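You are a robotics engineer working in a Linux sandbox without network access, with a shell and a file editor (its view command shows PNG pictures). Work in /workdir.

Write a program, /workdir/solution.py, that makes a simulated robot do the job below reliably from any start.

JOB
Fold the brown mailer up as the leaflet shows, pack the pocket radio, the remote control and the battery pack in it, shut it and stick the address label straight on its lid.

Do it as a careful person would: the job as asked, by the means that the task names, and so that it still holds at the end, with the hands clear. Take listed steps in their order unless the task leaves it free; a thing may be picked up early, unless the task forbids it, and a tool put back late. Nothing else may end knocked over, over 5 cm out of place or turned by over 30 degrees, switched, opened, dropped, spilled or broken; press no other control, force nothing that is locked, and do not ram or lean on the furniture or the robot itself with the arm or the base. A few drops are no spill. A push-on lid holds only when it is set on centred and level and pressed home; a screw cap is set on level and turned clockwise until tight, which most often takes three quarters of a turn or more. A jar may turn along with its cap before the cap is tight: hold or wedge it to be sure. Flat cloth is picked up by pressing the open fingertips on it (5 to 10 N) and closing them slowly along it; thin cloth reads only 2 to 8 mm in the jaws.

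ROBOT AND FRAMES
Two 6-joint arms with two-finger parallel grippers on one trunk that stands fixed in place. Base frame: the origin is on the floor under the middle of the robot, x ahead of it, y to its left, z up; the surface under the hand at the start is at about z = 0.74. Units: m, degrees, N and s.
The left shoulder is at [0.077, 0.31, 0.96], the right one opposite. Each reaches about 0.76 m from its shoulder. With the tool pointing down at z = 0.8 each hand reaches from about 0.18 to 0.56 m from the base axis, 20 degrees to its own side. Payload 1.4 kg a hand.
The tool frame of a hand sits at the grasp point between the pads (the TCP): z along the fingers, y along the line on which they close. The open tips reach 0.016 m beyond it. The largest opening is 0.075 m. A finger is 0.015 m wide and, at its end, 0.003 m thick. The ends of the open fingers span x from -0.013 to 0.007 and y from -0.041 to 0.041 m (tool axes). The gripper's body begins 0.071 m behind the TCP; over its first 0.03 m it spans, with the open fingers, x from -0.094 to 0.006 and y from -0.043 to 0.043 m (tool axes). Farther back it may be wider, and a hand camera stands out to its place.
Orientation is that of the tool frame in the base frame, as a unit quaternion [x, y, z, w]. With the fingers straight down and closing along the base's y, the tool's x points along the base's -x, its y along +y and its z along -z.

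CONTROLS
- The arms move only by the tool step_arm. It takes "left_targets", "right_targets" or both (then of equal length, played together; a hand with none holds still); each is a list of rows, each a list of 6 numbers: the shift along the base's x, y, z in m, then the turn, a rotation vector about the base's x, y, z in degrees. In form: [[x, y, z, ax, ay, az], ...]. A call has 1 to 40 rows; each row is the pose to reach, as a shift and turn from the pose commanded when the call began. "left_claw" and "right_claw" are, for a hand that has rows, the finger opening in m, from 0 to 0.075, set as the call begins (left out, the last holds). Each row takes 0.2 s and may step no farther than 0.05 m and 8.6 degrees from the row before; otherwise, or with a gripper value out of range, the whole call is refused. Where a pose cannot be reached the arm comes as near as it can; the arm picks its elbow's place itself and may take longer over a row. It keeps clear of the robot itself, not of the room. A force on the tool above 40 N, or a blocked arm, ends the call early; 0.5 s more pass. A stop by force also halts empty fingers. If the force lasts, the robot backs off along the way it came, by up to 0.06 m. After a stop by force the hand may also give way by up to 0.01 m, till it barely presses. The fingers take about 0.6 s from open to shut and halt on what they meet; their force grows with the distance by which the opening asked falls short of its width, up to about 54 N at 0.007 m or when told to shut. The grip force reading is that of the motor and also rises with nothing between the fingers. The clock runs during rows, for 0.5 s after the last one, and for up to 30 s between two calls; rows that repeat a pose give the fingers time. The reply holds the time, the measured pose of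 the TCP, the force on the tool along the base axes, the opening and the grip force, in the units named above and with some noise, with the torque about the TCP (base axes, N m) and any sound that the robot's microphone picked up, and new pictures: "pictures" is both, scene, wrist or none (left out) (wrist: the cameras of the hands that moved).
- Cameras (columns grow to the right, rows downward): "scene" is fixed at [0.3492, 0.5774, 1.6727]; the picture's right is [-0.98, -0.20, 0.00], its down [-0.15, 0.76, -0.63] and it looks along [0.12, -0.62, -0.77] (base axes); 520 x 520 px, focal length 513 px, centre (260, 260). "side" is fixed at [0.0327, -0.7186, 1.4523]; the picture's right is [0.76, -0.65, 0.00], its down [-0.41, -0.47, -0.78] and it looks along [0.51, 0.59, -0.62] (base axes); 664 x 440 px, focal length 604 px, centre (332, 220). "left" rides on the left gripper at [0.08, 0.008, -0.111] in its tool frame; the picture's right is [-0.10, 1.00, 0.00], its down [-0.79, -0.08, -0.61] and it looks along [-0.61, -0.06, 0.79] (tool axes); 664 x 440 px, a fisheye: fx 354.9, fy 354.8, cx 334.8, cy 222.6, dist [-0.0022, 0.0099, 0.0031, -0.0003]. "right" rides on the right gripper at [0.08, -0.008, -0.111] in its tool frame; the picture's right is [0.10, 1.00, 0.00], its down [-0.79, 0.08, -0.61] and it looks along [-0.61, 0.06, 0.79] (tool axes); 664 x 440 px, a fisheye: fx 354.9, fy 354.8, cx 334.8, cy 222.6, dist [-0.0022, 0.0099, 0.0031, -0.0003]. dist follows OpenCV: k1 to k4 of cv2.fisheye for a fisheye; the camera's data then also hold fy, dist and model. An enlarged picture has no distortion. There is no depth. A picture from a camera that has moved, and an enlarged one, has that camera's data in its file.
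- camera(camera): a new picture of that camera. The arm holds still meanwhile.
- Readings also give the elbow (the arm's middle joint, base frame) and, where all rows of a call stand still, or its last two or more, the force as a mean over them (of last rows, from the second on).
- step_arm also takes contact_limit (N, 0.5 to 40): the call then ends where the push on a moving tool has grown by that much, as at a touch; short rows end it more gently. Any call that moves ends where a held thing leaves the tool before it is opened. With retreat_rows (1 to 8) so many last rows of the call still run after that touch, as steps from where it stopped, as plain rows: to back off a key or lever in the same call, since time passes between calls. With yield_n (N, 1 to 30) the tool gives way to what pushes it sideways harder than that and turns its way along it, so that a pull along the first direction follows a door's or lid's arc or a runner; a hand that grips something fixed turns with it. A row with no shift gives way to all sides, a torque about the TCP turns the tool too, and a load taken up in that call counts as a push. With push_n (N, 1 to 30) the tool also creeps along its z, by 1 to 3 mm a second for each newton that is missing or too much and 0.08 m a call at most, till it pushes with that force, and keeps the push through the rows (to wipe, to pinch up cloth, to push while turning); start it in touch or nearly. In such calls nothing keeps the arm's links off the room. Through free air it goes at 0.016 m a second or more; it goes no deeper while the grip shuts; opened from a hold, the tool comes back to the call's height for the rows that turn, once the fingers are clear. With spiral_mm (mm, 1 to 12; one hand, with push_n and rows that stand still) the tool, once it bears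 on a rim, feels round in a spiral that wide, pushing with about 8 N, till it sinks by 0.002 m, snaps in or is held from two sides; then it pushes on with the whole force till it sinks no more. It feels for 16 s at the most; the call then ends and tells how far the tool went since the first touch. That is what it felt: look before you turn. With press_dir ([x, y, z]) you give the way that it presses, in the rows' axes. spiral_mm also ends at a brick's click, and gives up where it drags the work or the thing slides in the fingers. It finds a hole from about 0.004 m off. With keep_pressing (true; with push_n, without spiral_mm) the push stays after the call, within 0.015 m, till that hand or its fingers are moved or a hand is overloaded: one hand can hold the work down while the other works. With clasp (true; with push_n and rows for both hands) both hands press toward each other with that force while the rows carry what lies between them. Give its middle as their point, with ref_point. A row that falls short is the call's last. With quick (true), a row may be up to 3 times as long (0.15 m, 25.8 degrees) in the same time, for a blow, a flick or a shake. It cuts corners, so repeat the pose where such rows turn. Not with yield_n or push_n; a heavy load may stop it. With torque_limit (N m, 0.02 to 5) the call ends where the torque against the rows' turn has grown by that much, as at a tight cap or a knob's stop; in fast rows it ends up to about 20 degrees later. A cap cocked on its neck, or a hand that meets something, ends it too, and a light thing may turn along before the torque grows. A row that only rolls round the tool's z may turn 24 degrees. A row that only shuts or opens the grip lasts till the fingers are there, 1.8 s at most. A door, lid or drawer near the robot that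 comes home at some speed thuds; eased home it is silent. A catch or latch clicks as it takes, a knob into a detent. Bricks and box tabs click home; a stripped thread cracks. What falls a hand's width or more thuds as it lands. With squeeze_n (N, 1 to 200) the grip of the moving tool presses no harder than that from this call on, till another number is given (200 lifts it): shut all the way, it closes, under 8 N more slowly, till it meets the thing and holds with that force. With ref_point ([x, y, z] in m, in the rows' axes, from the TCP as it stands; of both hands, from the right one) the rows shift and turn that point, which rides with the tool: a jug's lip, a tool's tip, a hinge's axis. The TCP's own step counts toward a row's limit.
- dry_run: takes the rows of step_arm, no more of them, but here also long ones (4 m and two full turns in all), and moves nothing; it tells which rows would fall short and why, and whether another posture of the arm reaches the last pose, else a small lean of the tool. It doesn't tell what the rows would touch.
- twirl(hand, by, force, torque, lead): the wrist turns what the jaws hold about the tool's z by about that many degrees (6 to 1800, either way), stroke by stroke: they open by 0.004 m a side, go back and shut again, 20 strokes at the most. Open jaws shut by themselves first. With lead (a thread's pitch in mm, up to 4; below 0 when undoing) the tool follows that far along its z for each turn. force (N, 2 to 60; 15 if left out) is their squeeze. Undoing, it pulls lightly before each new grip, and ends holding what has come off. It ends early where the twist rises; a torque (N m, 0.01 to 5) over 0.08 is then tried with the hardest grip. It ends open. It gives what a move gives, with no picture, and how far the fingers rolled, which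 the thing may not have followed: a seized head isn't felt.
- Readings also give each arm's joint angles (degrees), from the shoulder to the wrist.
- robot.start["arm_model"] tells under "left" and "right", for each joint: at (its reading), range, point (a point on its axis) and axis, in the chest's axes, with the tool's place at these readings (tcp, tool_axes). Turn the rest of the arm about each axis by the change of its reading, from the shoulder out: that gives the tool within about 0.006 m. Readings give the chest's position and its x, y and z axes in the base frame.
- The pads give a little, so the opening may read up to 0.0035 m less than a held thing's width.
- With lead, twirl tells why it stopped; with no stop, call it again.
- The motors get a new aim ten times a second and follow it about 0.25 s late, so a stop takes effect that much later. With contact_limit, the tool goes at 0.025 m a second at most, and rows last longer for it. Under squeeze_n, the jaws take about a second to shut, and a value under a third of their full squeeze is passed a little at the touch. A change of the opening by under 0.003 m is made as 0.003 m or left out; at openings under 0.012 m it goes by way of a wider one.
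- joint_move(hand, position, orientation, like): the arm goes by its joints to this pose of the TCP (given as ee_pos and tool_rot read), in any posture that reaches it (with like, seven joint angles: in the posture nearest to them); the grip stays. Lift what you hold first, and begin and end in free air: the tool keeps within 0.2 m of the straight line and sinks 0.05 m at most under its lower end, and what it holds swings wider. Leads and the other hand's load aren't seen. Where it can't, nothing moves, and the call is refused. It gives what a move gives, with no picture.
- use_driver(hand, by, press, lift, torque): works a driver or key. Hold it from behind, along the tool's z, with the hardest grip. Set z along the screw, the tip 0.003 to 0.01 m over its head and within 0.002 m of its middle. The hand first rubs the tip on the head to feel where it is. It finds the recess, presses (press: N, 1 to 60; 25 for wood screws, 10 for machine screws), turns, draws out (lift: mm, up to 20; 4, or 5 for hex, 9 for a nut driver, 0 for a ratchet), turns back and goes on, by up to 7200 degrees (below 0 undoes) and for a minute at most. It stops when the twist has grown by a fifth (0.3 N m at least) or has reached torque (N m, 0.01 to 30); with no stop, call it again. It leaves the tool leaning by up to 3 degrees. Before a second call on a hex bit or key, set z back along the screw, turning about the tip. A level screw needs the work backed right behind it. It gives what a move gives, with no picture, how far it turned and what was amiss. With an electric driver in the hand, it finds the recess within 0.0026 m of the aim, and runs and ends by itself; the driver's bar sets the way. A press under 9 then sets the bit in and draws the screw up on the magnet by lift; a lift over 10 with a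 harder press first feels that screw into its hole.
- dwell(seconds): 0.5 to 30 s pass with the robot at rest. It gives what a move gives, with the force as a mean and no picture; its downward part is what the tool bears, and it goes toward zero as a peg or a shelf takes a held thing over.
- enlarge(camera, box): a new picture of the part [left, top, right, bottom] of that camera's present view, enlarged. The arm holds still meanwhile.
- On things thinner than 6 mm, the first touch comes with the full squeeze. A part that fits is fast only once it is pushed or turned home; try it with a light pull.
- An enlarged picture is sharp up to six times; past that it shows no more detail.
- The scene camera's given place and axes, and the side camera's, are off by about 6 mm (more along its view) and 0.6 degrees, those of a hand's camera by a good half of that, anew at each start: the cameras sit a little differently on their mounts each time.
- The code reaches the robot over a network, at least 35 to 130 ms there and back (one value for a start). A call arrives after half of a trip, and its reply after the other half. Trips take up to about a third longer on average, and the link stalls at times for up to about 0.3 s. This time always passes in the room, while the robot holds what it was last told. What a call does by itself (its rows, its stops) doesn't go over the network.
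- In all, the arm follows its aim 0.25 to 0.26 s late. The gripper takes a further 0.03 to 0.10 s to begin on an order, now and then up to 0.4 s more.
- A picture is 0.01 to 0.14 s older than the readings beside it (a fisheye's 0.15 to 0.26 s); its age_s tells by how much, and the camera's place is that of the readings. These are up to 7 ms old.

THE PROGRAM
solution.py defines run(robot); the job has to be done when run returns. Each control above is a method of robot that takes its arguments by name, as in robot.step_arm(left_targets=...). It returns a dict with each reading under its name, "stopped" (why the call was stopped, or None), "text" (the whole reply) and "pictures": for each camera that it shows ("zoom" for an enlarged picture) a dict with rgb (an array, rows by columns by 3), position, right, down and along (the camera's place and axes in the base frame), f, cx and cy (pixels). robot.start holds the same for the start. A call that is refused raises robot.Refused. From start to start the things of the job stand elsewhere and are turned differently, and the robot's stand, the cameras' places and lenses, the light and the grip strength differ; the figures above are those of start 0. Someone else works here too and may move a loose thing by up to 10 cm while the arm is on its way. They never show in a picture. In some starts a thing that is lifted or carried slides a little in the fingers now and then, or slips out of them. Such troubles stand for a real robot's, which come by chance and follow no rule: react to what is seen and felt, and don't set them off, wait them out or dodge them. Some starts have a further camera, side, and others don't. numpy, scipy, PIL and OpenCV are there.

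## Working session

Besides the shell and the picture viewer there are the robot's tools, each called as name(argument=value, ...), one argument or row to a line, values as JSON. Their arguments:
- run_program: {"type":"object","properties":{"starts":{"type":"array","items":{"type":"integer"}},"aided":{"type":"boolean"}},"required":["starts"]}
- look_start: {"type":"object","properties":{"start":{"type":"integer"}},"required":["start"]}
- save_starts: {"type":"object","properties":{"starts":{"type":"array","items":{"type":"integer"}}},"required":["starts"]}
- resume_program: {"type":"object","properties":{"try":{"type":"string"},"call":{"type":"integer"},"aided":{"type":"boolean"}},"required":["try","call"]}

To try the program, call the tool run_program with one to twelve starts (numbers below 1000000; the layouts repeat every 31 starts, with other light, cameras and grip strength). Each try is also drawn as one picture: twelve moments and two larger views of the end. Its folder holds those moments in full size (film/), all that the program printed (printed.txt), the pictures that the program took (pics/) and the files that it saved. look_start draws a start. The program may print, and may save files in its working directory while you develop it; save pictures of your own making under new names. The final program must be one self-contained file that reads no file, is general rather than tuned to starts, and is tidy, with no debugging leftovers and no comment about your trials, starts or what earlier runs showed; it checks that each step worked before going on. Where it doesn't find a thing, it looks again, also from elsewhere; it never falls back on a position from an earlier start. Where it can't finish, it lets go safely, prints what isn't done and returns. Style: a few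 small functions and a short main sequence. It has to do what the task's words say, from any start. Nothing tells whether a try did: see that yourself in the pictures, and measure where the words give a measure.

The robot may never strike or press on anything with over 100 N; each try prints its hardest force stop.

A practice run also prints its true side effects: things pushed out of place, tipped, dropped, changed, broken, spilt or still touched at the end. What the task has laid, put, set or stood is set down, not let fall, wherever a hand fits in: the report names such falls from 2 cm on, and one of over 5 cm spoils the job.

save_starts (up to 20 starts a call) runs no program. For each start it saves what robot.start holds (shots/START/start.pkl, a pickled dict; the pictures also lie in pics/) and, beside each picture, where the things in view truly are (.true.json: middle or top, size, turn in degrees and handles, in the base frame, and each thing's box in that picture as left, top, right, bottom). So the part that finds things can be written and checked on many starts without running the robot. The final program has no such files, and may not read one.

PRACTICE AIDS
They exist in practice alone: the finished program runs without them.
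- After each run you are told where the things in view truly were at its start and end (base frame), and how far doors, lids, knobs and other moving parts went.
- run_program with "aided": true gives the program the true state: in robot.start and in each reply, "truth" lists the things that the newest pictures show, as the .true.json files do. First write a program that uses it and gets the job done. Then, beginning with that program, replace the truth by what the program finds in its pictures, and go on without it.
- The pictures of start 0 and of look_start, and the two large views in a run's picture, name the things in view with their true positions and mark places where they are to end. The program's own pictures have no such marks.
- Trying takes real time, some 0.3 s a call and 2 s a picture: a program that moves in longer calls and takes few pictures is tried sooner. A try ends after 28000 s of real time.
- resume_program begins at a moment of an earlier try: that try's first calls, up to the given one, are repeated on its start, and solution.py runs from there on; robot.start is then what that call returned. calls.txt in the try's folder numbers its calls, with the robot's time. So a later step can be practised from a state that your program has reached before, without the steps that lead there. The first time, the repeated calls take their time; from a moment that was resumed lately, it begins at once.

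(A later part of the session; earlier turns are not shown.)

```bash
cd /workdir && cat src/p1_arms.py
```

```text
"""Fold a mailer, pack three things in it, shut it and stick the label on.

Lengths are in mm, angles in degrees, forces in N. The mailer's own frame has
X to the robot's right, Y toward the lid and its origin under the middle of the base.
"""
import re
from collections import namedtuple
from contextlib import suppress
from copy import deepcopy
from functools import partial
from itertools import product

import cv2
import numpy as np
from scipy.spatial import ConvexHull
from scipy.spatial.transform import Rotation

TABLE = 740.0
X, Y, Z = np.eye(3)


class Trouble(Exception):
    """A move or a step did not go as planned."""


# ---------------------------------------------------------------- geometry

def sin(a):
    return np.sin(np.radians(a))


def cos(a):
    return np.cos(np.radians(a))


def vec(*v):
    return np.array(v, float)


def rot(v):
    return Rotation.from_rotvec(v, degrees=True).as_matrix()


def turn_of(R):
    return Rotation.from_matrix(R).as_rotvec(degrees=True)


def spin(axis, a):
    """Rotation by a about the coordinate axis 0, 1 or 2."""
    R, i, j = np.eye(3), (axis + 1) % 3, (axis + 2) % 3
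    R[i, i] = R[j, j] = cos(a)
    R[j, i], R[i, j] = sin(a), -sin(a)
    return R


def axes(z, y):
    """Tool axes with the fingers along z, closing as nearly along y as they can."""
    z = z / np.linalg.norm(z)
    x = np.cross(y, z)
    x /= np.linalg.norm(x)
    return np.c_[x, np.cross(z, x), z]


def closing_x(side, lean=0, pitch=0):
    """Fingers close along X, camera toward the robot; the hand leans out to its side."""
    return spin(1, side * lean) @ axes(-Z, -X) @ spin(1, pitch)


def closing_y(side, roll=0, pitch=0):
    """Fingers close along Y, camera toward the side; the hand rolls back to the robot."""
    return spin(0, roll) @ axes(-Z, -side * Y) @ spin(1, pitch)


def pointing(side, slant, bearing, y):
    """Fingers slanting toward a bearing: 0 is inward from that side, 90 is along Y."""
    return axes(vec(-side * sin(slant) * cos(bearing), sin(slant) * sin(bearing), -cos(slant)), y)


class Aim(namedtuple("Aim", "tip axes load")):
    """Place of the fingertips' middle, the tool's axes, and the force and torque to exert."""

    def slack(self):
        return self._replace(load=np.zeros(6))

    def shifted(self, by):
        return Aim(self.tip + by, self.axes, np.zeros(6))


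class Place:
    """A frame that lies level, at a point of the base frame."""

    def __init__(self, x, y, yaw, z=TABLE):
        self.pose, self.origin, self.axes = vec(x, y, yaw), vec(x, y, z), spin(2, yaw)

    def base(self, points):
        return np.asarray(points) @ self.axes.T + self.origin

    def local(self, points):
        return (np.asarray(points) - self.origin) @ self.axes

    def aim(self, point, tool, force=(0, 0, 0), torque=(0, 0, 0), at=(0, 0, 0)):
        """Aim that puts the tool's point `at` on `point` and exerts the load there."""
        R, force = self.axes @ tool, self.axes @ force
        lever = R @ at
        torque = self.axes @ torque + np.cross(lever, force) / 1e3
        return Aim(self.base(point) - lever, R, np.r_[force, torque])


# ---------------------------------------------------------------- arms

JOINT_RANGE = np.array([[-148, 173], [-88, 118], [2, 175], [-88, 88], [2, 178], [-118, 118]])
STIFFNESS = vec(80, 80, 80, 20, 12, 10)           # N m / rad
FRICTION = vec(.41, .6, .48, .35, .4, .3)         # how far a link trails its command
PLAY = vec(.19, 0, 0, 0, 0, 0)                    # the part of that which the readings miss
SAG = vec(0, .2, .15, 2.85, 0, 0)                 # unread bending under the arm's weight
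UPPER, FORE, WRIST, CRANK = 264.0, 252.2, 73.9, 13.76
HAND = vec(44.4, 0, 182.2)                        # from the wrist to the fingertips
TIP = vec(0, 0, 16)                               # from the TCP to the fingertips


def weight(q):
    """Relative load of gravity on each joint."""
    wrist = sin(q[1] + q[2] + q[3]) * (.07 + .1 * sin(q[4]))
    elbow = wrist + .45 * sin(q[1] + q[2] - CRANK)
    return vec(0, elbow + .75 * sin(q[1]), elbow, wrist, 0, 0)


class Arm:
    """One arm: its kinematics, its calibration and what it was last told."""

    def __init__(self, name, start):
        self.name, self.side = name, 1 if name == "right" else -1
        self.shoulder = vec(60, -300 * self.side, 960)
        self.offset, self.shift, self.sag = np.zeros(6), np.zeros(3), SAG
        self.mounting, self.lead = np.zeros(6), np.zeros(6)
        self.take(start)
        self.forget()

    def take(self, reply):
        R = Rotation.from_quat(reply[self.name + "_tool_rot"]).as_matrix()
        self.read = np.array(reply[self.name + "_ee_pos"]) * 1e3 + R @ TIP, R
        self.q = self.inverse(*self.read) - PLAY * self.lead / FRICTION
        self.opening = reply[self.name + "_opening"] * 1e3
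        self.strain = np.linalg.norm(reply[self.name + "_ft_force"])

    def forget(self):
        """Start afresh from the pose that is read."""
        self.told, self.lead = self.read, np.zeros(6)
        self.aim = Aim(*self.pose(), np.zeros(6))

    def links(self, q):
        """Origins and axes of the shoulder, elbow, forearm's end, wrist and fingertips."""
        R = spin(2, self.side * q[0])
        chain = [(self.shoulder + 20 * R[:, 0], R)]
        for angle, length in ((q[1], UPPER), (q[2] - CRANK, FORE), (q[3] + CRANK, WRIST)):
            R = R @ spin(1, angle)
            chain.append((chain[-1][0] + length * R[:, 2], R))
        R = R @ spin(0, self.side * (q[4] - 90)) @ spin(2, self.side * q[5])
        return chain + [(chain[-1][0] + R @ HAND, R)]

    def inverse(self, tip, R):
        """Joint angles for a pose; not numbers where the arm is too short."""
        w, z = tip - R @ HAND - self.shoulder, R[:, 2]
        azimuth = np.degrees(np.arctan2(w[1], w[0]))
        out, across = spin(2, azimuth).T[:2]
        pitch = np.degrees(np.arctan2(z @ out, z[2])) % 360
        a, c = w @ out - 20 - WRIST * sin(pitch), w[2] - WRIST * cos(pitch)
        k = (a * a + c * c - UPPER ** 2 - FORE ** 2) / (2 * UPPER * FORE)
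        if abs(k) > 1:
            return np.full(6, np.nan)
        bend = np.degrees(np.arccos(k))
        lift = np.degrees(np.arctan2(a, c) - np.arctan2(FORE * sin(bend), UPPER + FORE * k))
        y = np.cross(sin(pitch) * Z - cos(pitch) * out, z)
        roll = np.degrees(np.arctan2(R[:, 1] @ np.cross(z, y), R[:, 1] @ y))
        swing = 90 - self.side * np.degrees(np.arcsin(z @ across))
        return vec(self.side * azimuth, lift, bend + CRANK, pitch - lift - bend - CRANK, swing, self.side * roll)

    def bent(self, q):
        return q + self.offset + self.sag * weight(q)

    def pose(self, q=None):
        """True pose of the fingertips at these readings."""
        tip, R = self.links(self.bent(self.q if q is None else q))[-1]
        return tip + self.shift, R

    def point(self, at=(0, 0, 0)):
        tip, R = self.pose()
        return tip + R @ at

    def joints(self, aim):
        """Readings at which the fingertips are truly at the aim."""
        q = self.inverse(aim.tip - self.shift, aim.axes) - self.offset
        return q - self.sag * weight(q)

    def margin(self, *aims):
        """How far the joints stay from their limits, and the elbow from straight."""
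        q = np.array([self.joints(aim) for aim in aims])
        room = np.min([q - JOINT_RANGE[:, 0], JOINT_RANGE[:, 1] - q, np.tile(q[:, 2:3] - 20, 6)])
        return -99 if np.isnan(room) else room

    def jacobian(self, q):
        """Motion of the fingertips (m, rad) per radian of each joint."""
        shoulder, elbow, forearm, wrist, (tip, R) = self.links(q)
        hinge = shoulder[1][:, 1]
        lines = ((self.shoulder, self.side * Z), (shoulder[0], hinge), (elbow[0], hinge), (forearm[0], hinge),
                 (wrist[0], self.side * wrist[1][:, 0]), (wrist[0], self.side * R[:, 2]))
        return np.array([np.r_[np.cross(axis, tip - point) / 1e3, axis] for point, axis in lines]).T

    def force(self):
        """Force that the fingertips exert, from how far the soft joints give."""
        give = np.radians(self.inverse(*self.told) - self.q - .7 * self.lead)
        scale = 1 / (FRICTION * STIFFNESS)
        return np.linalg.lstsq(self.jacobian(self.q)[:3].T * scale[:, None], STIFFNESS * give * scale, rcond=None)[0]

    def command(self, aim):
        """Pose to tell the arm so that, for all its friction and give, it meets the aim."""
        if self.margin(aim) < .5:
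            raise Trouble(f"the {self.name} arm can't reach {aim.tip.round()}")
        q = self.joints(aim)
        self.lead = np.clip(self.lead + 3 * (q - self.joints(self.aim)), -FRICTION, FRICTION)
        self.aim = aim
        return self.links(q + self.lead + np.degrees(self.jacobian(q).T @ aim.load / STIFFNESS))[-1]


def row_count(a, b, step, turn):
    sizes = (np.linalg.norm(b.tip - a.tip) / step, np.linalg.norm(turn_of(b.axes @ a.axes.T)) / turn,
             np.linalg.norm(b.load - a.load) / 5, 1)
    return int(np.ceil(max(sizes) - 1e-6))


def blend(a, b, t):
    return Aim(a.tip + t * (b.tip - a.tip), rot(t * turn_of(b.axes @ a.axes.T)) @ a.axes,
               a.load + t * (b.load - a.load))


def row(start, pose):
    """A row of step_arm: the TCP's shift and turn from one pose of the fingertips to another."""
    shift = pose[0] - pose[1] @ TIP - start[0] + start[1] @ TIP
    return [*map(float, shift / 1e3), *map(float, turn_of(pose[1] @ start[1].T))]


class Robot:
    """Both arms, moved together along lists of aims."""

    def __init__(self, link):
        self.link, self.clicks = link, 0
        self.left, self.right = self.arms = Arm("left", link.start), Arm("right", link.start)

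    def other(self, arm):
        return self.left if arm is self.right else self.right

    def move(self, paths, claw=None, squeeze=None, step=36, turn=7, rest=0):
        """Run each arm through its aims, in step; claw is an opening, or one for each arm."""
        rows = {arm: [] for arm in paths}
        for i in range(max(map(len, paths.values()))):
            legs = {arm: (rows[arm][-1] if rows[arm] else arm.aim, path[min(i, len(path) - 1)])
                    for arm, path in paths.items()}
            n = max(row_count(*leg, step, turn) for leg in legs.values())
            for arm, leg in legs.items():
                rows[arm] += [blend(*leg, k / n) for k in range(1, n + 1)]
        claws = claw if isinstance(claw, dict) else {} if claw is None else dict.fromkeys(paths, claw)
        options = {arm.name + "_claw": float(np.clip(width, 0, 75)) / 1e3 for arm, width in claws.items()}
        if squeeze:
            options["squeeze_n"] = squeeze
        rows = {arm: path + path[-1:] * rest for arm, path in rows.items()}
        for first in range(0, max(map(len, rows.values())), 40):
            self.play({arm: path[first:first + 40] for arm, path in rows.items()}, options)

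    def play(self, rows, options):
        before = {arm: (arm.aim, arm.lead) for arm in rows}
        try:
            poses = {arm: [arm.command(aim) for aim in path] for arm, path in rows.items()}
            targets = {arm.name + "_targets": [row(arm.told, pose) for pose in poses[arm]] for arm in rows}
            reply = self.link.step_arm(**targets, **options)
        except (Trouble, self.link.Refused) as error:
            for arm in rows:
                arm.aim, arm.lead = before[arm]
            raise Trouble(str(error)) from None
        self.clicks += str(reply.get("heard")).count("click")
        for arm in self.arms:
            arm.take(reply)
        short = [f"{key}: {reply[key]}" for key in reply if "out of reach" in key]
        for arm in rows:
            arm.told = poses[arm][-1]
            if reply["stopped"] or short:
                arm.forget()
        shifted = re.search(r"row (\d+).*left the tool", reply["stopped"] or "")
        if shifted:
            self.move({arm: path[int(shifted[1]) - 1:] for arm, path in rows.items()})
        elif reply["stopped"] or short:
            raise Trouble(reply["stopped"] or short[0])

    def go(self, arm, *aims, **options):
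        self.move({arm: list(aims) or [arm.aim]}, **options)

    def both(self, path, **options):
        self.move({arm: path(arm) for arm in self.arms}, **options)

    def travel(self, goals, **options):
        """Swing arms through free air by their joints, which keeps every pose in reach; trim any drift."""
        paths = {}
        for arm, goal in goals.items():
            if arm.margin(goal) < .5:
                raise Trouble(f"the {arm.name} arm can't reach {goal.tip.round()}")
        count = max(row_count(arm.aim.slack(), goal, 34, 6.5) for arm, goal in goals.items())
        for arm, goal in goals.items():
            between = np.linspace(arm.joints(arm.aim), arm.joints(goal), count + 1)[1:-1]
            paths[arm] = [Aim(*arm.pose(q), np.zeros(6)) for q in between] + [goal]
        self.move(paths, **{"step": 40, "turn": 7.5, **options})
        for arm, goal in goals.items():
            error = arm.point() - goal.tip
            if np.linalg.norm(error) > 3.5:
                arm.told = arm.told[0] + error / 2, arm.told[1]
```

```bash
cd /workdir && cat src/p4_job.py && cat dv/base.py
```

```text
# ---------------------------------------------------------------- the job's state

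SIZES = {"pocket radio": (90, 54, 16), "remote control": (124, 38, 16), "battery pack": (52, 30, 16)}


class Job(Robot):
    """The robot with what it knows of the mailer and the other things."""

    def __init__(self, link):
        super().__init__(link)
        self.mailer = Sheet("brown", mailer_panels(), 1.35, 2.7)
        self.fold, self.loose = self.mailer.state, {}
        keys = {place: (None, (0, 0), (1, 0), np.add(rectangle(6, 6), place))
                for place in product(np.linspace(-52.2, 22.2, 7), (-10.4, 0, 10.4))}
        self.items = {"pocket radio": Sheet.plain("red", 90, 54, 8, 16), "remote control": Sheet("keys", keys, 16),
                      "battery pack": Sheet.plain("blue", 52, 30, 8, 12)}
        self.label = Sheet.plain("white", 100, 91, 75)
        self.label.yaws, self.label.least_match = (-135, -44), .75
        self.edge, self.views, self.last_taken = None, [], None

    @property
    def box(self):
        return self.mailer.place

    def tip(self, arm, at=(0, 0, 0)):
        """Where a point of a tool is in the mailer's frame."""
        return self.box.local(arm.point(at))

    def expect(self, name, angle, doubt=12):
        """Note what a fold should be by now; one with no doubt is fixed from here on."""
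        self.fold[name] = angle
        self.loose = {key: value for key, value in (self.loose | {name: doubt}).items() if value}

    def look(self, *arms, or_else=None):
        """Correct the mailer's place and folds by what these hands' cameras show.

        or_else gives the folds as they would be had the last move failed.
        """
        self.views = [View(self, arm) for arm in arms or self.arms]
        before, cover, results = dict(self.fold), coverage(self.mailer, self.views), []
        for guess in [{}] + [or_else] * bool(or_else):
            for shift, more, turn in (5, 1, 0), (20, 1.5, 0), (50, 1.5, 0), (50, 1.5, 25), (50, 1.5, -25):
                self.fold.update(before | guess | {"yaw": before["yaw"] + turn})
                folds = {name: more * doubt for name, doubt in (self.loose | dict.fromkeys(guess, 15)).items()}
                match = fit(self.mailer, self.views, {"x": shift, "y": shift, "yaw": 1 + shift / 4} | folds)
                results.append((cover(self.fold) - 30 * bool(guess), match, dict(self.fold), dict(self.mailer.doubt)))
                if match > .85 - shift / 400:
                    break
        _, self.match, state, doubts = max(results, key=lambda result: result[0])
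        self.fold.update(state if self.match > .6 else before)
        if self.match <= .6:
            raise Trouble("the mailer does not look as it should")
        self.loose = {name: max(4, doubts[name]) for name in self.loose}

    def ear_angle(self, name):
        """The fold of an ear, by its border against the card behind it; None if it isn't turned in."""
        angles = np.arange(36, 109, 3)
        scores = np.array([self.views[0].contrast(self.mailer, self.fold | {name: angle}, name) for angle in angles])
        return angles[scores.argmax()] if scores.max() > np.median(scores) + .035 else None

    def review(self, or_else=None):
        """Take both hands off to the sides and look."""
        self.step_back(*self.arms, claw=75)
        self.look(or_else=or_else)

    def lookout(self, arm):
        """A place beside and above the mailer from which a hand sees it."""
        place = Place(*np.clip(self.box.pose, (385, -100, -95), (450, 60, -85)))
        return place.aim((arm.side * 190, -35, 150), pointing(arm.side, 35, 12, -X))

    def step_back(self, *arms, claw=None):
        self.travel({arm: self.lookout(arm) for arm in arms}, claw=claw, rest=1)

    def let_go(self, arm, opening, up=80):
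        self.go(arm, arm.aim.slack(), claw=opening, rest=2)
        self.go(arm, arm.aim.shifted(up * Z))

    def press(self, goals, force):
        """Come down slowly with shut fingers, each on its aim, and bear on what they meet."""
        self.move({arm: [aim.shifted(15 * Z)] for arm, aim in goals.items()}, claw=0)
        self.move({arm: [aim.shifted(-2 * Z)] for arm, aim in goals.items()}, step=5)
        self.move({arm: [Aim(vec(*aim.tip[:2], arm.point()[2]), aim.axes, vec(0, 0, -force, 0, 0, 0))]
                   for arm, aim in goals.items()})


def viewpoint(target, tool, distance):
    """Aim from which a hand's camera sees a point of the base frame above its fingers."""
    return Aim(target - tool @ (vec(80, 0, -126) + distance * vec(-.42, 0, .91)), tool, np.zeros(6))


def seen_near(view, thing, spot, yaws, reach=(130, 130)):
    """Whether a view shows a thing near a spot; if so, its place is set."""
    if search(thing, view, spot - reach, spot + reach, yaws, 2, .12) < .5:
        return False
    thing.match = fit(thing, [view], {"x": 3, "y": 3, "yaw": 4}, (.5, .1), (5, 4, 3))
    return True


def spot_in(view, thing, spot):
    """Whether a view shows all of a thing clearly; the remote's keys fit both ways round, so its body decides."""
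    if not seen_near(view, thing, spot, range(*thing.yaws, 4), (200, 260)):
        return False
    if thing.tint == "keys":
        body, (x, y, yaw) = Sheet.plain(None, 122, 36, 15), thing.place.pose
        flipped = dict(x=x - 30 * cos(yaw), y=y - 30 * sin(yaw), yaw=yaw + 180)
        if view.contrast(body, thing.state | flipped | {"face": 0}, "face") > view.contrast(body, thing.state | {"face": 0}, "face") + .02:
            thing.put(**flipped)
    return thing.match > thing.least_match and sample(view.clear, view.project(thing.posed(thing.state)[0])).mean() > .93


def find(job, arm, things, around):
    """Look from one spot after another, round a point, until each of the things is seen."""
    for step in (0, 0), (80, -60), (-80, 50), (50, 100), (0, -130), (-100, -80), (-60, 160), (130, 40):
        spot = np.clip(around + vec(1, -arm.side) * step, (300, -560), (600, 560))
        outward = spin(2, np.degrees(np.arctan2(*(spot - arm.shoulder[:2])[::-1])) / 2 - 90)
        aims = [viewpoint(vec(*spot, TABLE + 40), outward @ closing_x(1, 0, pitch), 290) for pitch in (0, -10, -20, -30)]
        job.travel({arm: next((aim for aim in aims if arm.margin(aim) > 12), aims[-1])}, claw=75, rest=1)
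        view = View(job, arm)
        things = {name: thing for name, thing in things.items() if not spot_in(view, thing, spot)}
        if not things:
            return
    raise Trouble("not found: " + ", ".join(things))


def survey(job):
    """Look at the flat mailer from many poses to learn where the hands truly are; find all things."""
    views = []
    for aims in zip(survey_poses(-1), survey_poses(1)):
        job.travel(dict(zip(job.arms, aims)), claw=75, rest=1)
        views += [View(job, arm) for arm in job.arms]
    calibrate(job, job.mailer, views)
    job.edge = table_edge(views)
    find(job, job.left, job.items, vec(470, 290))
    find(job, job.right, {"address label": job.label}, vec(510, -410))


def rim(thing, length, width, height, shift=0):
    """Points round the top of a thing."""
    top = Sheet.plain(None, length, width, height)
    top.put(*thing.place.base(shift * Y)[:2], thing.state["yaw"])
    return top.posed(top.state)[0]


def neighbours(job, but=None):
    """Points round the label feeder and the things that still lie on the table."""
    rims = {name: rim(thing, *SIZES[name]) for name, thing in job.items.items()} | {"feeder": rim(job.label, 124, 146, 75, 27)}
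    return np.concatenate([np.zeros((1, 3))] + [points for name, points in rims.items() if name != but])


def headroom(job, arm, aims, opening=0, but=None):
    """How far an arm at these aims stays from the other things, the trunk and its joints' limits."""
    trunk = list(product((115, 140, 163), range(-400, 401, 20), (815, 845, 868)))
    shoulder = [arm.shoulder + (125 * cos(a), 125 * sin(a), z) for a in range(-90, 91, 10) for z in (-90, -50, -15)]
    points = np.r_[neighbours(job, but), trunk, shoulder]
    return min(2 * arm.margin(*aims), *[clearance(arm, aim, opening, points) for aim in aims])


def roomy_y(job, x, yaw, wish):
    """The y nearest the wish at which the mailer lies well clear of its neighbours."""
    others = neighbours(job)[:, :2]

    def merit(y):
        points = job.mailer.posed(job.fold | {"x": x, "y": y, "yaw": yaw})[0]
        points = points[points[:, 2] < TABLE + 25, :2]
        return min(25, np.linalg.norm(points[:, None] - others, axis=2).min()) - abs(y - wish) / 10

    return max(job.fold["y"] + np.arange(-60, 61, 10), key=merit)


import pickle, time, sys, glob, traceback, copy
np.set_printoptions(precision=1, suppress=True, linewidth=200)
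LOG=open('log.txt','w',buffering=1)
import types; sys.modules['sol']=types.ModuleType('sol')
for _n,_c in list(globals().items()):
    if isinstance(_c,type) and _c.__module__==__name__: _c.__module__='sol'; setattr(sys.modules['sol'],_n,_c)
_print=print
def log(*a): _print(*a,file=LOG)
def short(n): return ''.join(w[0].upper() if w in('left','right') else w[:2] for w in n.split())
def print(*a,**k):
    _print(*a,**k); log('PRINT',*a)
class Link:
    def __init__(s, r): s.r=r; s.start=r.start; s.Refused=r.Refused; s.n=0; s.truth={}; s.last=r.start; s.pics=0
    def __getattr__(s, n):
        if n.startswith('__'): raise AttributeError(n)
        def f(**k):
            a=getattr(s.r,n)(**k); s.last=a if 'time_s' in a else s.last; s.call=a; s.n+=1; s.pics+=len(a.get('pictures') or ())
            if a.get('pictures'): s.truth.update({t['name']:t for t in a.get('truth') or ()})
            return a
        return f
def true_folds(T):
    D={}
    for n,t in T.items():
        if 'now' in t:
            n=n[13:].replace(' wall top',' top').replace(' wall','').replace('tuck ','').replace('lid wing','wing'); D[n]=t['now']
    return D
def where():
    return '<'.join('%s:%d'%(f.name,f.lineno) for f in traceback.extract_stack()[::-1] if f.name not in('where','step_back','review','fold_left','fold_right','lock_left','lock_right','raise_walls','shear','play','move','go','both','travel','dlook','dplay','run','<module>','<lambda>','attempt','dfind','drive') and 'solution' in f.filename)
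def dump(job):
    link,job.link=job.link,None
    try: return pickle.dumps({k:v for k,v in job.__dict__.items() if k!='views'})
    finally: job.link=link
_look,_play,_View,_find=Job.look,Robot.play,View,find
SEEN=[]; CASES=[]
class View(_View):
    def __init__(s,robot,arm,picture=None):
        super().__init__(robot,arm,picture); SEEN.append(dict(arm=arm.name,q=arm.q,read=arm.read,lens={k:v for k,v in s.lens.items() if k!='rgb'},jpg=cv2.imencode('.png',s.lens['rgb'])[1]))
def dlook(job,*a,**k):
    job.link.truth={}; SEEN.clear(); before=dump(job); b=dict(job.fold); t=time.process_time(); err=None
    try: r=_look(job,*a,**k)
    except Trouble as e: err=e
    T=job.link.truth; F=true_folds(T); m=T.get('brown mailer')
    CASES.append(dict(job=before,seen=list(SEEN),truth=copy.deepcopy(T),where=where(),after=dict(job.fold)))
    txt=' '.join('%s=%.0f>%.0f(%s)~%.0f'%(short(n),b[n],job.fold[n],'%.0f'%F[n] if n in F else '?',job.mailer.doubt.get(n,0)) for n in job.mailer.panels if abs(job.fold[n])>2.5 or abs(F.get(n,0))>2.5)
    log('LOOK',len(CASES)-1,'#%d'%job.link.n,where(),'m%.2f'%getattr(job,'match',0),'%.1fs'%(time.process_time()-t),vec(b['x'],b['y'],b['yaw']),'>',job.box.pose,'err',job.box.pose-vec(m['centre'][0]*1e3,m['centre'][1]*1e3,m['yaw']) if m else '?',txt)
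    if err: raise err
    return r
Job.look=dlook
_ear=Job.ear_angle
def dear(job,name):
    a=_ear(job,name); log('EAR',name,a,true_folds(job.link.truth).get(name)); return a
Job.ear_angle=dear
def dfind(job,arm,things,*a):
    job.link.truth={}; SEEN.clear(); before=dump(job)
    try: return _find(job,arm,things,*a)
    finally:
        T=job.link.truth; CASES.append(dict(job=before,seen=list(SEEN),truth=copy.deepcopy(T),where=where()))
        for n,t in things.items(): log('FIND',len(CASES)-1,len(SEEN),n,t.place.pose,t.place.pose-vec(*np.array(T[n]['centre'][:2])*1e3,T[n]['yaw']) if n in T else '?')
find=dfind
def keep(job,arm=None):
    job.link.truth={}; View(job,arm or job.right)
    CASES.append(dict(job=dump(job),seen=SEEN[-1:],truth=copy.deepcopy(job.link.truth),where=where())); log('KEEP',len(CASES)-1,where())
def dplay(job,rows,options):
    e=''
    try: _play(job,rows,options)
    except Trouble as x: e='!! '+str(x); raise
    finally:
        log('  #%d t%.0f'%(job.link.n,job.link.last['time_s']),where(),*['%s%s>%s o%.1f f%s s%.0f'%(a.name[0].upper(),job.box.local(rows[a][-1].tip).round().astype(int),job.tip(a).round().astype(int),a.opening,(job.box.axes.T@a.force()).round().astype(int),a.strain) for a in rows],job.link.last.get('heard') or '',e,(job.link.last.get('stopped') or '')[:40],*['other s%.0f'%a.strain for a in job.arms if a not in rows and a.aim.load.any()])
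        if WATCH&{f.name for f in traceback.extract_stack()}: watch(job)
AT=[]; WATCH=set(); CAMS=['scene']
def watch(job):
    job.link.truth={}; last=job.link.last
    for c in CAMS:
        if c in job.link.start['pictures'] or c in('left','right','scene'): job.link.camera(camera=c)
    job.link.last=last
    T=job.link.truth; F=true_folds(T); m=T.get('brown mailer')
    def tb(n):
        if 'brown mailer '+n not in T or not m: return ''
        return ' %s@%s'%(short(n),Place(m['centre'][0]*1e3,m['centre'][1]*1e3,m['yaw']).local(np.array(T['brown mailer '+n]['centre'])*1e3).round(1))
    log('    W',*[tb(n) for n in AT],' '.join('%s=%.0f'%(short(n),v) for n,v in F.items() if abs(v)>2.5 and (n in job.loose or abs(v-job.fold.get(n,0))>8)),(job.box.pose-vec(m['centre'][0]*1e3,m['centre'][1]*1e3,m['yaw'])).round() if m else '')
Robot.play=dplay
def drive(r,FROM=None,upto=99,steps=None):
    job=Job(Link(r)); first=0; marks=[]; t0=time.time()
    if r.start['time_s']>0:
        for f in glob.glob(f'/workdir/runs/{FROM}_*/marks.pkl'):
            for t,k,n,state,pos in pickle.load(open(f,'rb')):
                if abs(t-r.start['time_s'])<.06 and np.allclose(pos,r.start['left_ee_pos'],atol=3e-4): job.__dict__.update(pickle.loads(state),link=job.link); first=k; job.link.n=n
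        assert first,'no mark'
    try:
        for k,step in list(enumerate(STEPS))[first:upto] if steps is None else enumerate(steps,first):
            log('STEP',k,step.__name__); attempt(job,step)
            job.link.dwell(seconds=.5); marks.append((job.link.last['time_s'],k+1,job.link.n,dump(job),job.link.last['left_ee_pos'])); log('MARK',k+1,'call',job.link.n,'t',job.link.last['time_s'],'real %.0f'%(time.time()-t0),'pics',job.link.pics)
        print('all done',job.link.n,'calls')
    except Trouble as e: print('FAILED',k,step.__name__,e); log('FAILED',e)
    except Exception: _print(traceback.format_exc()[-900:]); log(traceback.format_exc())
    pickle.dump(marks,open('marks.pkl','wb')); pickle.dump(CASES,open('cases.pkl','wb'))
```

```bash
cd /workdir && cat src/p7_pack.py && cat dry.py dryfix.py dr && cat dv/w.py
```

```text
# ---------------------------------------------------------------- packing

def shift_box(job, place):
    """Pull the folded mailer to a place by one of its side walls, unless it lies there."""
    for _ in range(3):
        if (abs(job.box.pose - place) < (9, 12, 4)).all():
            return
        arm, before = job.left if place[1] > job.fold["y"] else job.right, dict(job.fold)
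        hold_side(job, arm, place, 0)
        leave_side(job, arm)
        job.review(or_else={key: before[key] for key in ("x", "y", "yaw")})
    raise Trouble("the mailer would not slide into place")


def grasp_aim(thing, across, turn, roll, pitch):
    """Aim for the open fingers on either side of a thing, the lower one just over the table."""
    height = 1 - 6 * sin(pitch) + (across / 2 + 9) * sin(abs(roll))
    return thing.place.aim(height * Z, spin(2, turn) @ closing_y(-1, roll, pitch))


def best_grasp(job, name):
    """The handiest way to take a thing: the room that it leaves, and its width, turn, roll and pitch."""
    (length, width, _), arm = SIZES[name], job.left
    card, found = job.mailer.posed(job.fold)[0], [(-99, None)]
    for roll, pitch, turn in product((0, 7, -7), (-15, -25, -35), (0, 90, 180)):
        grasp = length if turn == 90 else width, turn, roll, pitch
        aims = [grasp_aim(job.items[name], *grasp).shifted(up * Z) for up in (0, 50)]
        if grasp[0] < 60 and arm.margin(*aims) > 4 and found[-1][0] < 10:
            opening = grasp[0] + 18
            found.append((min(10, headroom(job, arm, aims, opening, name), *[clearance(arm, a, opening, card) for a in aims]), grasp))
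    return max(found, key=lambda option: option[0])


def packing_place(job):
    """Where the mailer leaves room to pick the things up, turned so that the wrist clears its lid."""
    now, others = job.box.pose, neighbours(job)

    def merit(pose):
        job.mailer.put(*pose)
        gap = np.linalg.norm(job.mailer.posed(job.fold)[0][:, None] - others, axis=2).min()
        rooms = [best_grasp(job, name)[0] for name in job.items]
        room = headroom(job, job.right, [beside(job, job.right, 95, 35, 0, y=-5, pitch=-45)], 35)
        return min(gap - 8, room, 10) + rooms[0] + min(rooms) + 4 * (pose is now) - abs(pose[1] + 25) / 50

    places = [vec(max(395, job.edge + 110), y, -64) for y in range(25, -130, -25)]
    best = max(places + [now] * (abs(now - places[0]) < (15, 160, 6)).all().item(), key=merit)
    job.mailer.put(*now)
    return best


def pick(job, name):
    """Take a thing off the table; returns the width held and the hand's pitch."""
    arm, thing = job.left, job.items[name]
    room, grasp = best_grasp(job, name)
    if room < 0:
        raise Trouble(f"there is no way to take the {name}")
    across, before = grasp[0], thing.place.pose
    for above in [grasp_aim(thing, *grasp).shifted(up * Z) for up in (140, 50)]:
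        if arm.margin(above) > 2:
            job.travel({arm: above}, claw=across + 18, rest=1)
    if not seen_near(View(job, arm), thing, before[:2], before[2] + np.arange(-12, 13, 4)) or np.abs(thing.place.pose - before).max() > 12:
        thing.put(*before)
        raise Trouble(f"the {name} is not where it was")
    aim = grasp_aim(thing, *grasp)
    job.go(arm, aim.shifted(22 * Z))
    job.go(arm, aim, step=5)
    job.go(arm, claw=0, squeeze=40, rest=3)
    if not across - 6 < arm.opening < across + 3:
        raise Trouble(f"the fingers missed the {name}")
    return across, grasp[3]


def over_pile(job, pitch, *point):
    return job.box.aim(point, closing_y(-1, 8, pitch))


def stow(job, name, level, across, pitch):
    """Carry a thing low round the lid's wing and set it on the pile; after trouble, put it back."""
    arm, aim, trail = job.left, partial(over_pile, job, pitch), [job.left.aim]

    def carry(*aims):
        for goal in aims:
            job.travel({arm: goal}, claw=across - 8)
            trail.append(goal)
            if arm.opening < across - 6:
                job.items[name].put(*arm.point()[:2], -90)
                raise Trouble(f"the {name} slipped from the fingers")

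    try:
        carry(arm.aim.shifted(25 * Z))
        y, turn = job.tip(arm)[1], arm.joints(aim(-232, -3, 45)) - arm.q
        if y > 20 or abs(turn[5]) > 70:
            carry(Aim(job.box.base((-290, np.clip(y, 130, 220), 36)), arm.pose(arm.q + turn / 4)[1], np.zeros(6)),
                  aim(-290, 130, 36), aim(-260, 40, 40))
        carry(aim(-232, -3, 45))
        job.look(job.right)
        carry(aim(-185, -5, 100), aim(-100, -5, 100), aim(-15, -5, 100), aim(0, 3, 80))
        low = max(level + 3 - 6 * sin(pitch) + across / 2 * sin(8), 87 - 76 * cos(pitch))
        job.go(arm, aim(0, 6, low + 15), step=12)
        job.go(arm, aim(0, 6, low), step=5, rest=1)
    except Trouble:
        for goal in trail[::-1] * (arm.opening > across - 6):
            job.travel({arm: goal}, step=15)
        raise
    job.go(arm, claw=across + 6, rest=3)
    job.go(arm, aim(0, 4, 75), aim(-10, -10, 115), step=15)


def lies_inside(job, name, level):
    """Whether a look into the mailer from above shows a thing on top of the pile."""
    arm, thing, outside = job.left, deepcopy(job.items[name]), over_pile(job, -15, -170, -35, 135)
    if job.tip(arm)[0] < -100:
        job.travel({arm: outside})
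    job.go(arm, over_pile(job, -15, -10, -10, 115), claw=65, rest=1)
    view, thing.height = View(job, arm), thing.height + level
    job.go(arm, outside)
    return seen_near(view, thing, job.box.pose[:2], range(-180, 0, 4)) and (abs(job.box.local(thing.place.origin)) < (70, 35, 1)).all()


def pack(job):
    """Pile the things up in the mailer, the widest first."""
    for name, thing in list(job.items.items()):
        level = 3 + sum(size[2] for packed, size in SIZES.items() if packed not in job.items)
        if name != job.last_taken or not lies_inside(job, name, level):
            shift_box(job, packing_place(job))
            find(job, job.left, {name: thing}, thing.place.pose[:2])
            grip, job.last_taken = pick(job, name), name
            stow(job, name, level, *grip)
            if not lies_inside(job, name, level):
                raise Trouble(f"the {name} is not in the mailer")
        del job.items[name]
        job.review()
"""offline dry run with ideal arms: reach and clearance over the layouts.  dry.py [-v] [layouts]"""
import sys,traceback,collections
from dev import *
import dev
from scipy.spatial import cKDTree
G=dev.__dict__
def boxpts(lo,hi,d=6):
    g=[np.linspace(a,b,max(2,int((b-a)/d)+1)) for a,b in zip(lo,hi)]; P=np.stack(np.meshgrid(*g),-1).reshape(-1,3)
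    return P[((P<=np.array(lo)+1e-6)|(P>=np.array(hi)-1e-6)).any(1)]
_F=[]
for z in np.arange(16,-58,-4.):
    x0=np.interp(-z,[-16,0,20,35,45,50,60],[-6,-24,-43,-58,-75,-93,-93]); t=np.interp(-z,[-16,10,55],[2.5,5,22])
    _F+=[(x,y,z-16) for x in np.linspace(x0,5.5,max(2,int((5.5-x0)/6))) for y in (0,t)]
_F=np.array(_F); _A=np.radians(np.arange(0,360,24))
_B=np.r_[boxpts((-97,-48,-101),(6,48,-76),10),[(-44.4+30*np.cos(t),30*np.sin(t),z) for t in _A for z in np.arange(-215,-100,12)]]
_K=np.r_[boxpts((66,-13,-150),(94,13,-122),9),[(x,0,-136) for x in range(-18,70,8)]]
_MOT=np.array([(x,r*np.cos(t),r*np.sin(t)) for t in _A for x in np.arange(-92,31,12) for r in ((30,15) if x==-92 else (30,))])
_J4=np.array([(32*np.cos(t),y,32*np.sin(t)) for t in _A for y in np.arange(-36,37,12)]+[(25*np.cos(t),25*np.sin(t),z) for t in _A for z in range(0,70,15)])
_FA=np.array([(30*np.cos(t),30*np.sin(t),z) for t in _A for z in range(20,250,16)])
def cloud(arm,q,w):
    C=arm.links(arm.bent(q)); p,R=C[-1]; f=_F+Y*max(w,0)/2; T=lambda P,k:P@C[k][1].T+C[k][0]
    return T(np.r_[f,f*(1,-1,1)],4),T(np.r_[_B,_K-8*arm.side*Y],4),np.r_[T(_MOT,3),T(_J4,2),T(_FA,1)]
_PP={}
for n,(_,_,_,P) in mailer_panels().items():
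    P=np.array(P,np.float32); lo,hi=P.min(0),P.max(0); g=np.stack(np.meshgrid(np.arange(lo[0],hi[0],4),np.arange(lo[1],hi[1],4)),-1).reshape(-1,2)
    g=g[[cv2.pointPolygonTest(P,(float(x),float(y)),False)>=0 for x,y in g]]
    E=np.concatenate([np.linspace(a,b,int(np.linalg.norm(b-a)/3)+2) for a,b in zip(P,np.roll(P,-1,0))]); g=np.r_[g,E]; _PP[n]=np.c_[g,np.zeros(len(g))]
def card(sheet):
    s=copy.copy(sheet); s.owner=np.concatenate([[k]*len(p) for k,p in enumerate(_PP.values())]); P=s.posed(s.state,np.concatenate(list(_PP.values())))[0]; return P,s.owner
import copy
NAMES=list(_PP); SZ={'remote control':(124,38,16),'pocket radio':(90,54,16),'battery pack':(52,30,16)}
def where(): return '<'.join('%s:%d'%(f.name,f.lineno) for f in traceback.extract_stack()[::-1] if f.name not in('where','fold_left','fold_right','raise_walls','shear','play','move','go','both','travel','press','step_back','let_go','review','<lambda>','attempt') and '/src/' in f.filename)
REP=collections.defaultdict(dict)
def note(w,what,v): d=REP[w,what]; d[N]=min(d.get(N,999),round(v))
def play(job,rows,options):
    w=where(); st=[f.name for f in traceback.extract_stack()]; free='travel' in st or getattr(job,'check',0)
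    for a in rows:
        m=a.margin(*rows[a])
        if m<4: note(w,a.name[0]+' margin',m)
        if m<.5: note(w,'q',int(np.argmin(np.min([np.minimum(a.joints(x)-JOINT_RANGE[:,0],JOINT_RANGE[:,1]-a.joints(x)) for x in rows[a]],0)))+1)
    job.rows+=len(next(iter(rows.values()))); job.calls+=1
    for a in job.arms:
        if a.name+'_claw' in options:
            c=options[a.name+'_claw']*1e3; a.opening=c if c>0 else job.shut_on(a,st)
    P,own=card(job.mailer); T=cKDTree(P)
    O={'feeder':job.label.place.base(boxpts((-60,-21,0),(60,100,75),10))} if not getattr(job,'no_feeder',0) else {}
    for n,s in SZ.items():
        if n in job.items: O[n.split()[-1]]=job.items[n].place.base(boxpts((-s[0]/2,-s[1]/2,0),(s[0]/2,s[1]/2,16),8))
    O={k:cKDTree(v) for k,v in O.items()}
    for k,t in O.items():
        d=t.query(P[P[:,2]<TABLE+(80 if k=='feeder' else 20)],distance_upper_bound=30)[0].min()
        if d<6 and job.calls>job.calls0: note(w.split('<')[-1].split(':')[0],'card:'+k,d)
    n=len(next(iter(rows.values())))
    for i in sorted({*range(0,n,2),n-1}):
        for a in rows:
            q=a.joints(rows[a][i]); a.aim=rows[a][i]
            if not np.isnan(q).any(): a.q=q
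        C={a:cloud(a,a.q,a.opening) for a in job.arms}
        for a in rows:
            for nm,g,lim in zip(('fing','hand','arm'),C[a],(4,8,10)):
                nm=a.name[0]+nm
                if nm[1:]!='fing' or free:
                    d,j=T.query(g,distance_upper_bound=20)
                    if d.min()<lim: note(w,nm+':'+NAMES[own[j[d.argmin()]]],d.min())
                    if g[:,2].min()-TABLE<lim: note(w,nm+':table',g[:,2].min()-TABLE)
                for k,t in O.items():
                    d=t.query(g,distance_upper_bound=30)[0].min()
                    if d<12 and not(nm[1:]=='fing' and ('pack' in w or 'label' in w or 'pick' in w)): note(w,nm+':'+k,d)
                d=np.linalg.norm(np.maximum(0,np.c_[g[:,0]-143,abs(g[:,2]-830)-20]),axis=1).min()
                if d<32: note(w,nm+':body',d)
                h=g[g[:,2]<950]
                if len(h) and np.linalg.norm(h[:,:2]-a.shoulder[:2],axis=1).min()<135: note(w,nm+':shoulder',np.linalg.norm(h[:,:2]-a.shoulder[:2],axis=1).min())
                if g[g[:,2]<TABLE+200,0].max(initial=0)>max(650,D['brown mailer']['centre'][0]*1e3+300): note(w,nm+':leaflet',0)
        d=cKDTree(np.vstack(C[job.left])).query(np.vstack(C[job.right]),distance_upper_bound=60)[0].min()
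        if d<40: note(w,'LR',d)
    for a in rows: a.read=a.told=a.links(a.q)[-1]; a.strain=0
Robot.play=play; Robot.settle=lambda *a,**k:None; Arm.force=lambda s:np.zeros(3)
Job.look=lambda job,*a,**k:None; Job.ear_angle=lambda *a:82
Job.shut_on=lambda job,a,st:60 if 'pry_front' in st else 0 if 'press' in st else 8.5 if {'seat_tabs','hold_side','roll_inner'}&set(st) else 2
G['View']=lambda *a:None; G['calibrate']=lambda *a:None; G['table_edge']=lambda v:EDGE; G['search']=G['fit']=G['spot_in']=lambda *a,**k:1
try: exec(open('/workdir/dryfix.py').read())
except FileNotFoundError: pass
EDGES=pickle.load(open('/workdir/edges.pkl','rb'))
args=[a for a in sys.argv[1:] if a[0]!='-']; opt=[a[1:] for a in sys.argv[1:] if a[0]=='-']
for N in list(map(int,args)) or range(31):
    job=Job(Still(N)); job.link.Refused=KeyError; D=truth(N); job.rows=job.calls=0; job.calls0=999; EDGE=EDGES[N]
    for n,t in {'brown mailer':job.mailer,'address label':job.label,**job.items}.items(): t.put(D[n]['centre'][0]*1e3,D[n]['centre'][1]*1e3,D[n]['yaw'])
    for step in STEPS:
        try: step(job)
        except Trouble as e: note(step.__name__,'TROUBLE '+str(e)[:30],0); break
        if step is STEPS[0]: job.calls0=job.calls+20
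        if 'pose' in opt: print(N if step is STEPS[0] else '',job.box.pose.round().astype(int),end='\n' if step is STEPS[-1] else '')
print('calls',job.calls,'rows',job.rows)
if opt and opt[0][:4]=='dump': pickle.dump(dict(REP),open('/tmp/dry%s.pkl'%opt[0][4],'wb')); sys.exit()
for (w,what),d in REP.items():
    if opt and not any(o in w for o in opt): continue
    v=sorted(d.items(),key=lambda x:x[1]); print(w,what,'n=%d'%len(v),' '.join('%d:%d'%x for x in v[:4]))
def _shut(job,a,st):
    if 'pick' in st: return job.held
    if 'peel_label' in st: return 0
    return 60 if 'pry_front' in st else 0 if 'press' in st else 8.5 if {'seat_tabs','hold_side','roll_inner'}&set(st) else 2
Job.shut_on=_shut
_bg=best_grasp
def _bg2(job,name):
    r=_bg(job,name); job.held=r[1][0] if r[1] else 0; return r
G['best_grasp']=_bg2
_stow=stow
def _stow2(job,name,level,across,pitch):
    return _stow(job,name,level,across,pitch)
G['stow']=_stow2
def _skip(job):
    job.edge=EDGE; job.mailer.put(max(395,EDGE+75),28,-90)
    for n in job.mailer.panels:
        if n not in('base','lid','flap') and 'wing' not in n: job.fold[n]=90
    job.fold['lid']=2
    for a in job.arms: a.aim=job.lookout(a); a.q=a.joints(a.aim)
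    job.calls=-20
if '-late' in sys.argv: sys.argv.remove('-late'); STEPS[:6]=[_skip]
if '-g' in sys.argv:
    sys.argv.remove('-g'); _pick=pick
    def _pick2(job,name):
        room,aim,across,pitch=_bg(job,name); t=job.items[name].place
        print(N,name[:6],t.pose,'room',round(room),'pitch',pitch,'cam',(t.axes.T@aim.axes[:,0]).round(2),'box',job.box.pose,job.left.joints(aim).round()); return _pick(job,name)
    G['pick']=_pick2
G['keep']=lambda *a:None; G['seen_near']=lambda v,t,spot,*a:t.put(*spot,t.state['yaw']) and True

_play=Robot.play
def _play2(job,rows,options):
    st=[f.name for f in traceback.extract_stack()]
    if 'carry' in st: options={}
    if 'fold_wings' in st and min(a.opening for a in job.arms)<3 and rows.keys()==set(job.arms):
        R=job.box.axes.T@rows[job.right][-1].axes; al=-R[:,2]*cos(28)-R[:,0]*sin(28); sp=R[:,0]*cos(28)-R[:,2]*sin(28)
        job.fold['lid']=np.degrees(np.arctan2(-al[1],al[2])); job.fold['left wing']=job.fold['right wing']=np.degrees(np.arccos(sp[0])); rows={a:p[-1:] for a,p in rows.items()}
    _play(job,rows,options)
Robot.play=_play2
def _skip2(job):
    _skip(job); job.items={}; job.mailer.put(max(395,EDGE+110),-25,-64)
    for a in job.arms: a.aim=job.lookout(a); a.q=a.joints(a.aim)
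if '-later' in sys.argv: sys.argv.remove('-later'); STEPS[:7]=[_skip2]
#!/bin/bash
# dry run over all layouts on both cores, merged
cd /workdir; python3 dry.py $(seq 0 2 30) -dump0 "$@" > /tmp/d0 2>&1 & python3 dry.py $(seq 1 2 29) -dump1 "$@" > /tmp/d1 2>&1; wait; cat /tmp/d0 /tmp/d1
python3 - "$@" <<'PY'
import pickle,sys
R={}
for k in '01':
    for key,d in pickle.load(open('/tmp/dry'+k+'.pkl','rb')).items(): R.setdefault(key,{}).update(d)
opt=[a[1:] for a in sys.argv[1:] if a not in('-pose','-late','-later')]; M={}
for (w,what),d in R.items():
    if opt and not any(o in w for o in opt): continue
    v=sorted(d.items(),key=lambda x:x[1]); M.setdefault(w,[]).append('%s n%d %s'%(what,len(v),' '.join('%d:%d'%x for x in v[:2])))
for w,m in M.items(): print(w,' | '.join(m))
PY
def attempt(job,step,_a=attempt):
    return step(job)
def fix(job):
    job.items={n:job.items[n] for n in SIZES}; job.expect('front',89,0); job.expect('back',89,0); job.expect('lid',2,4)
def run(r): drive(r,FROM='117',steps=[fix,pack])
```

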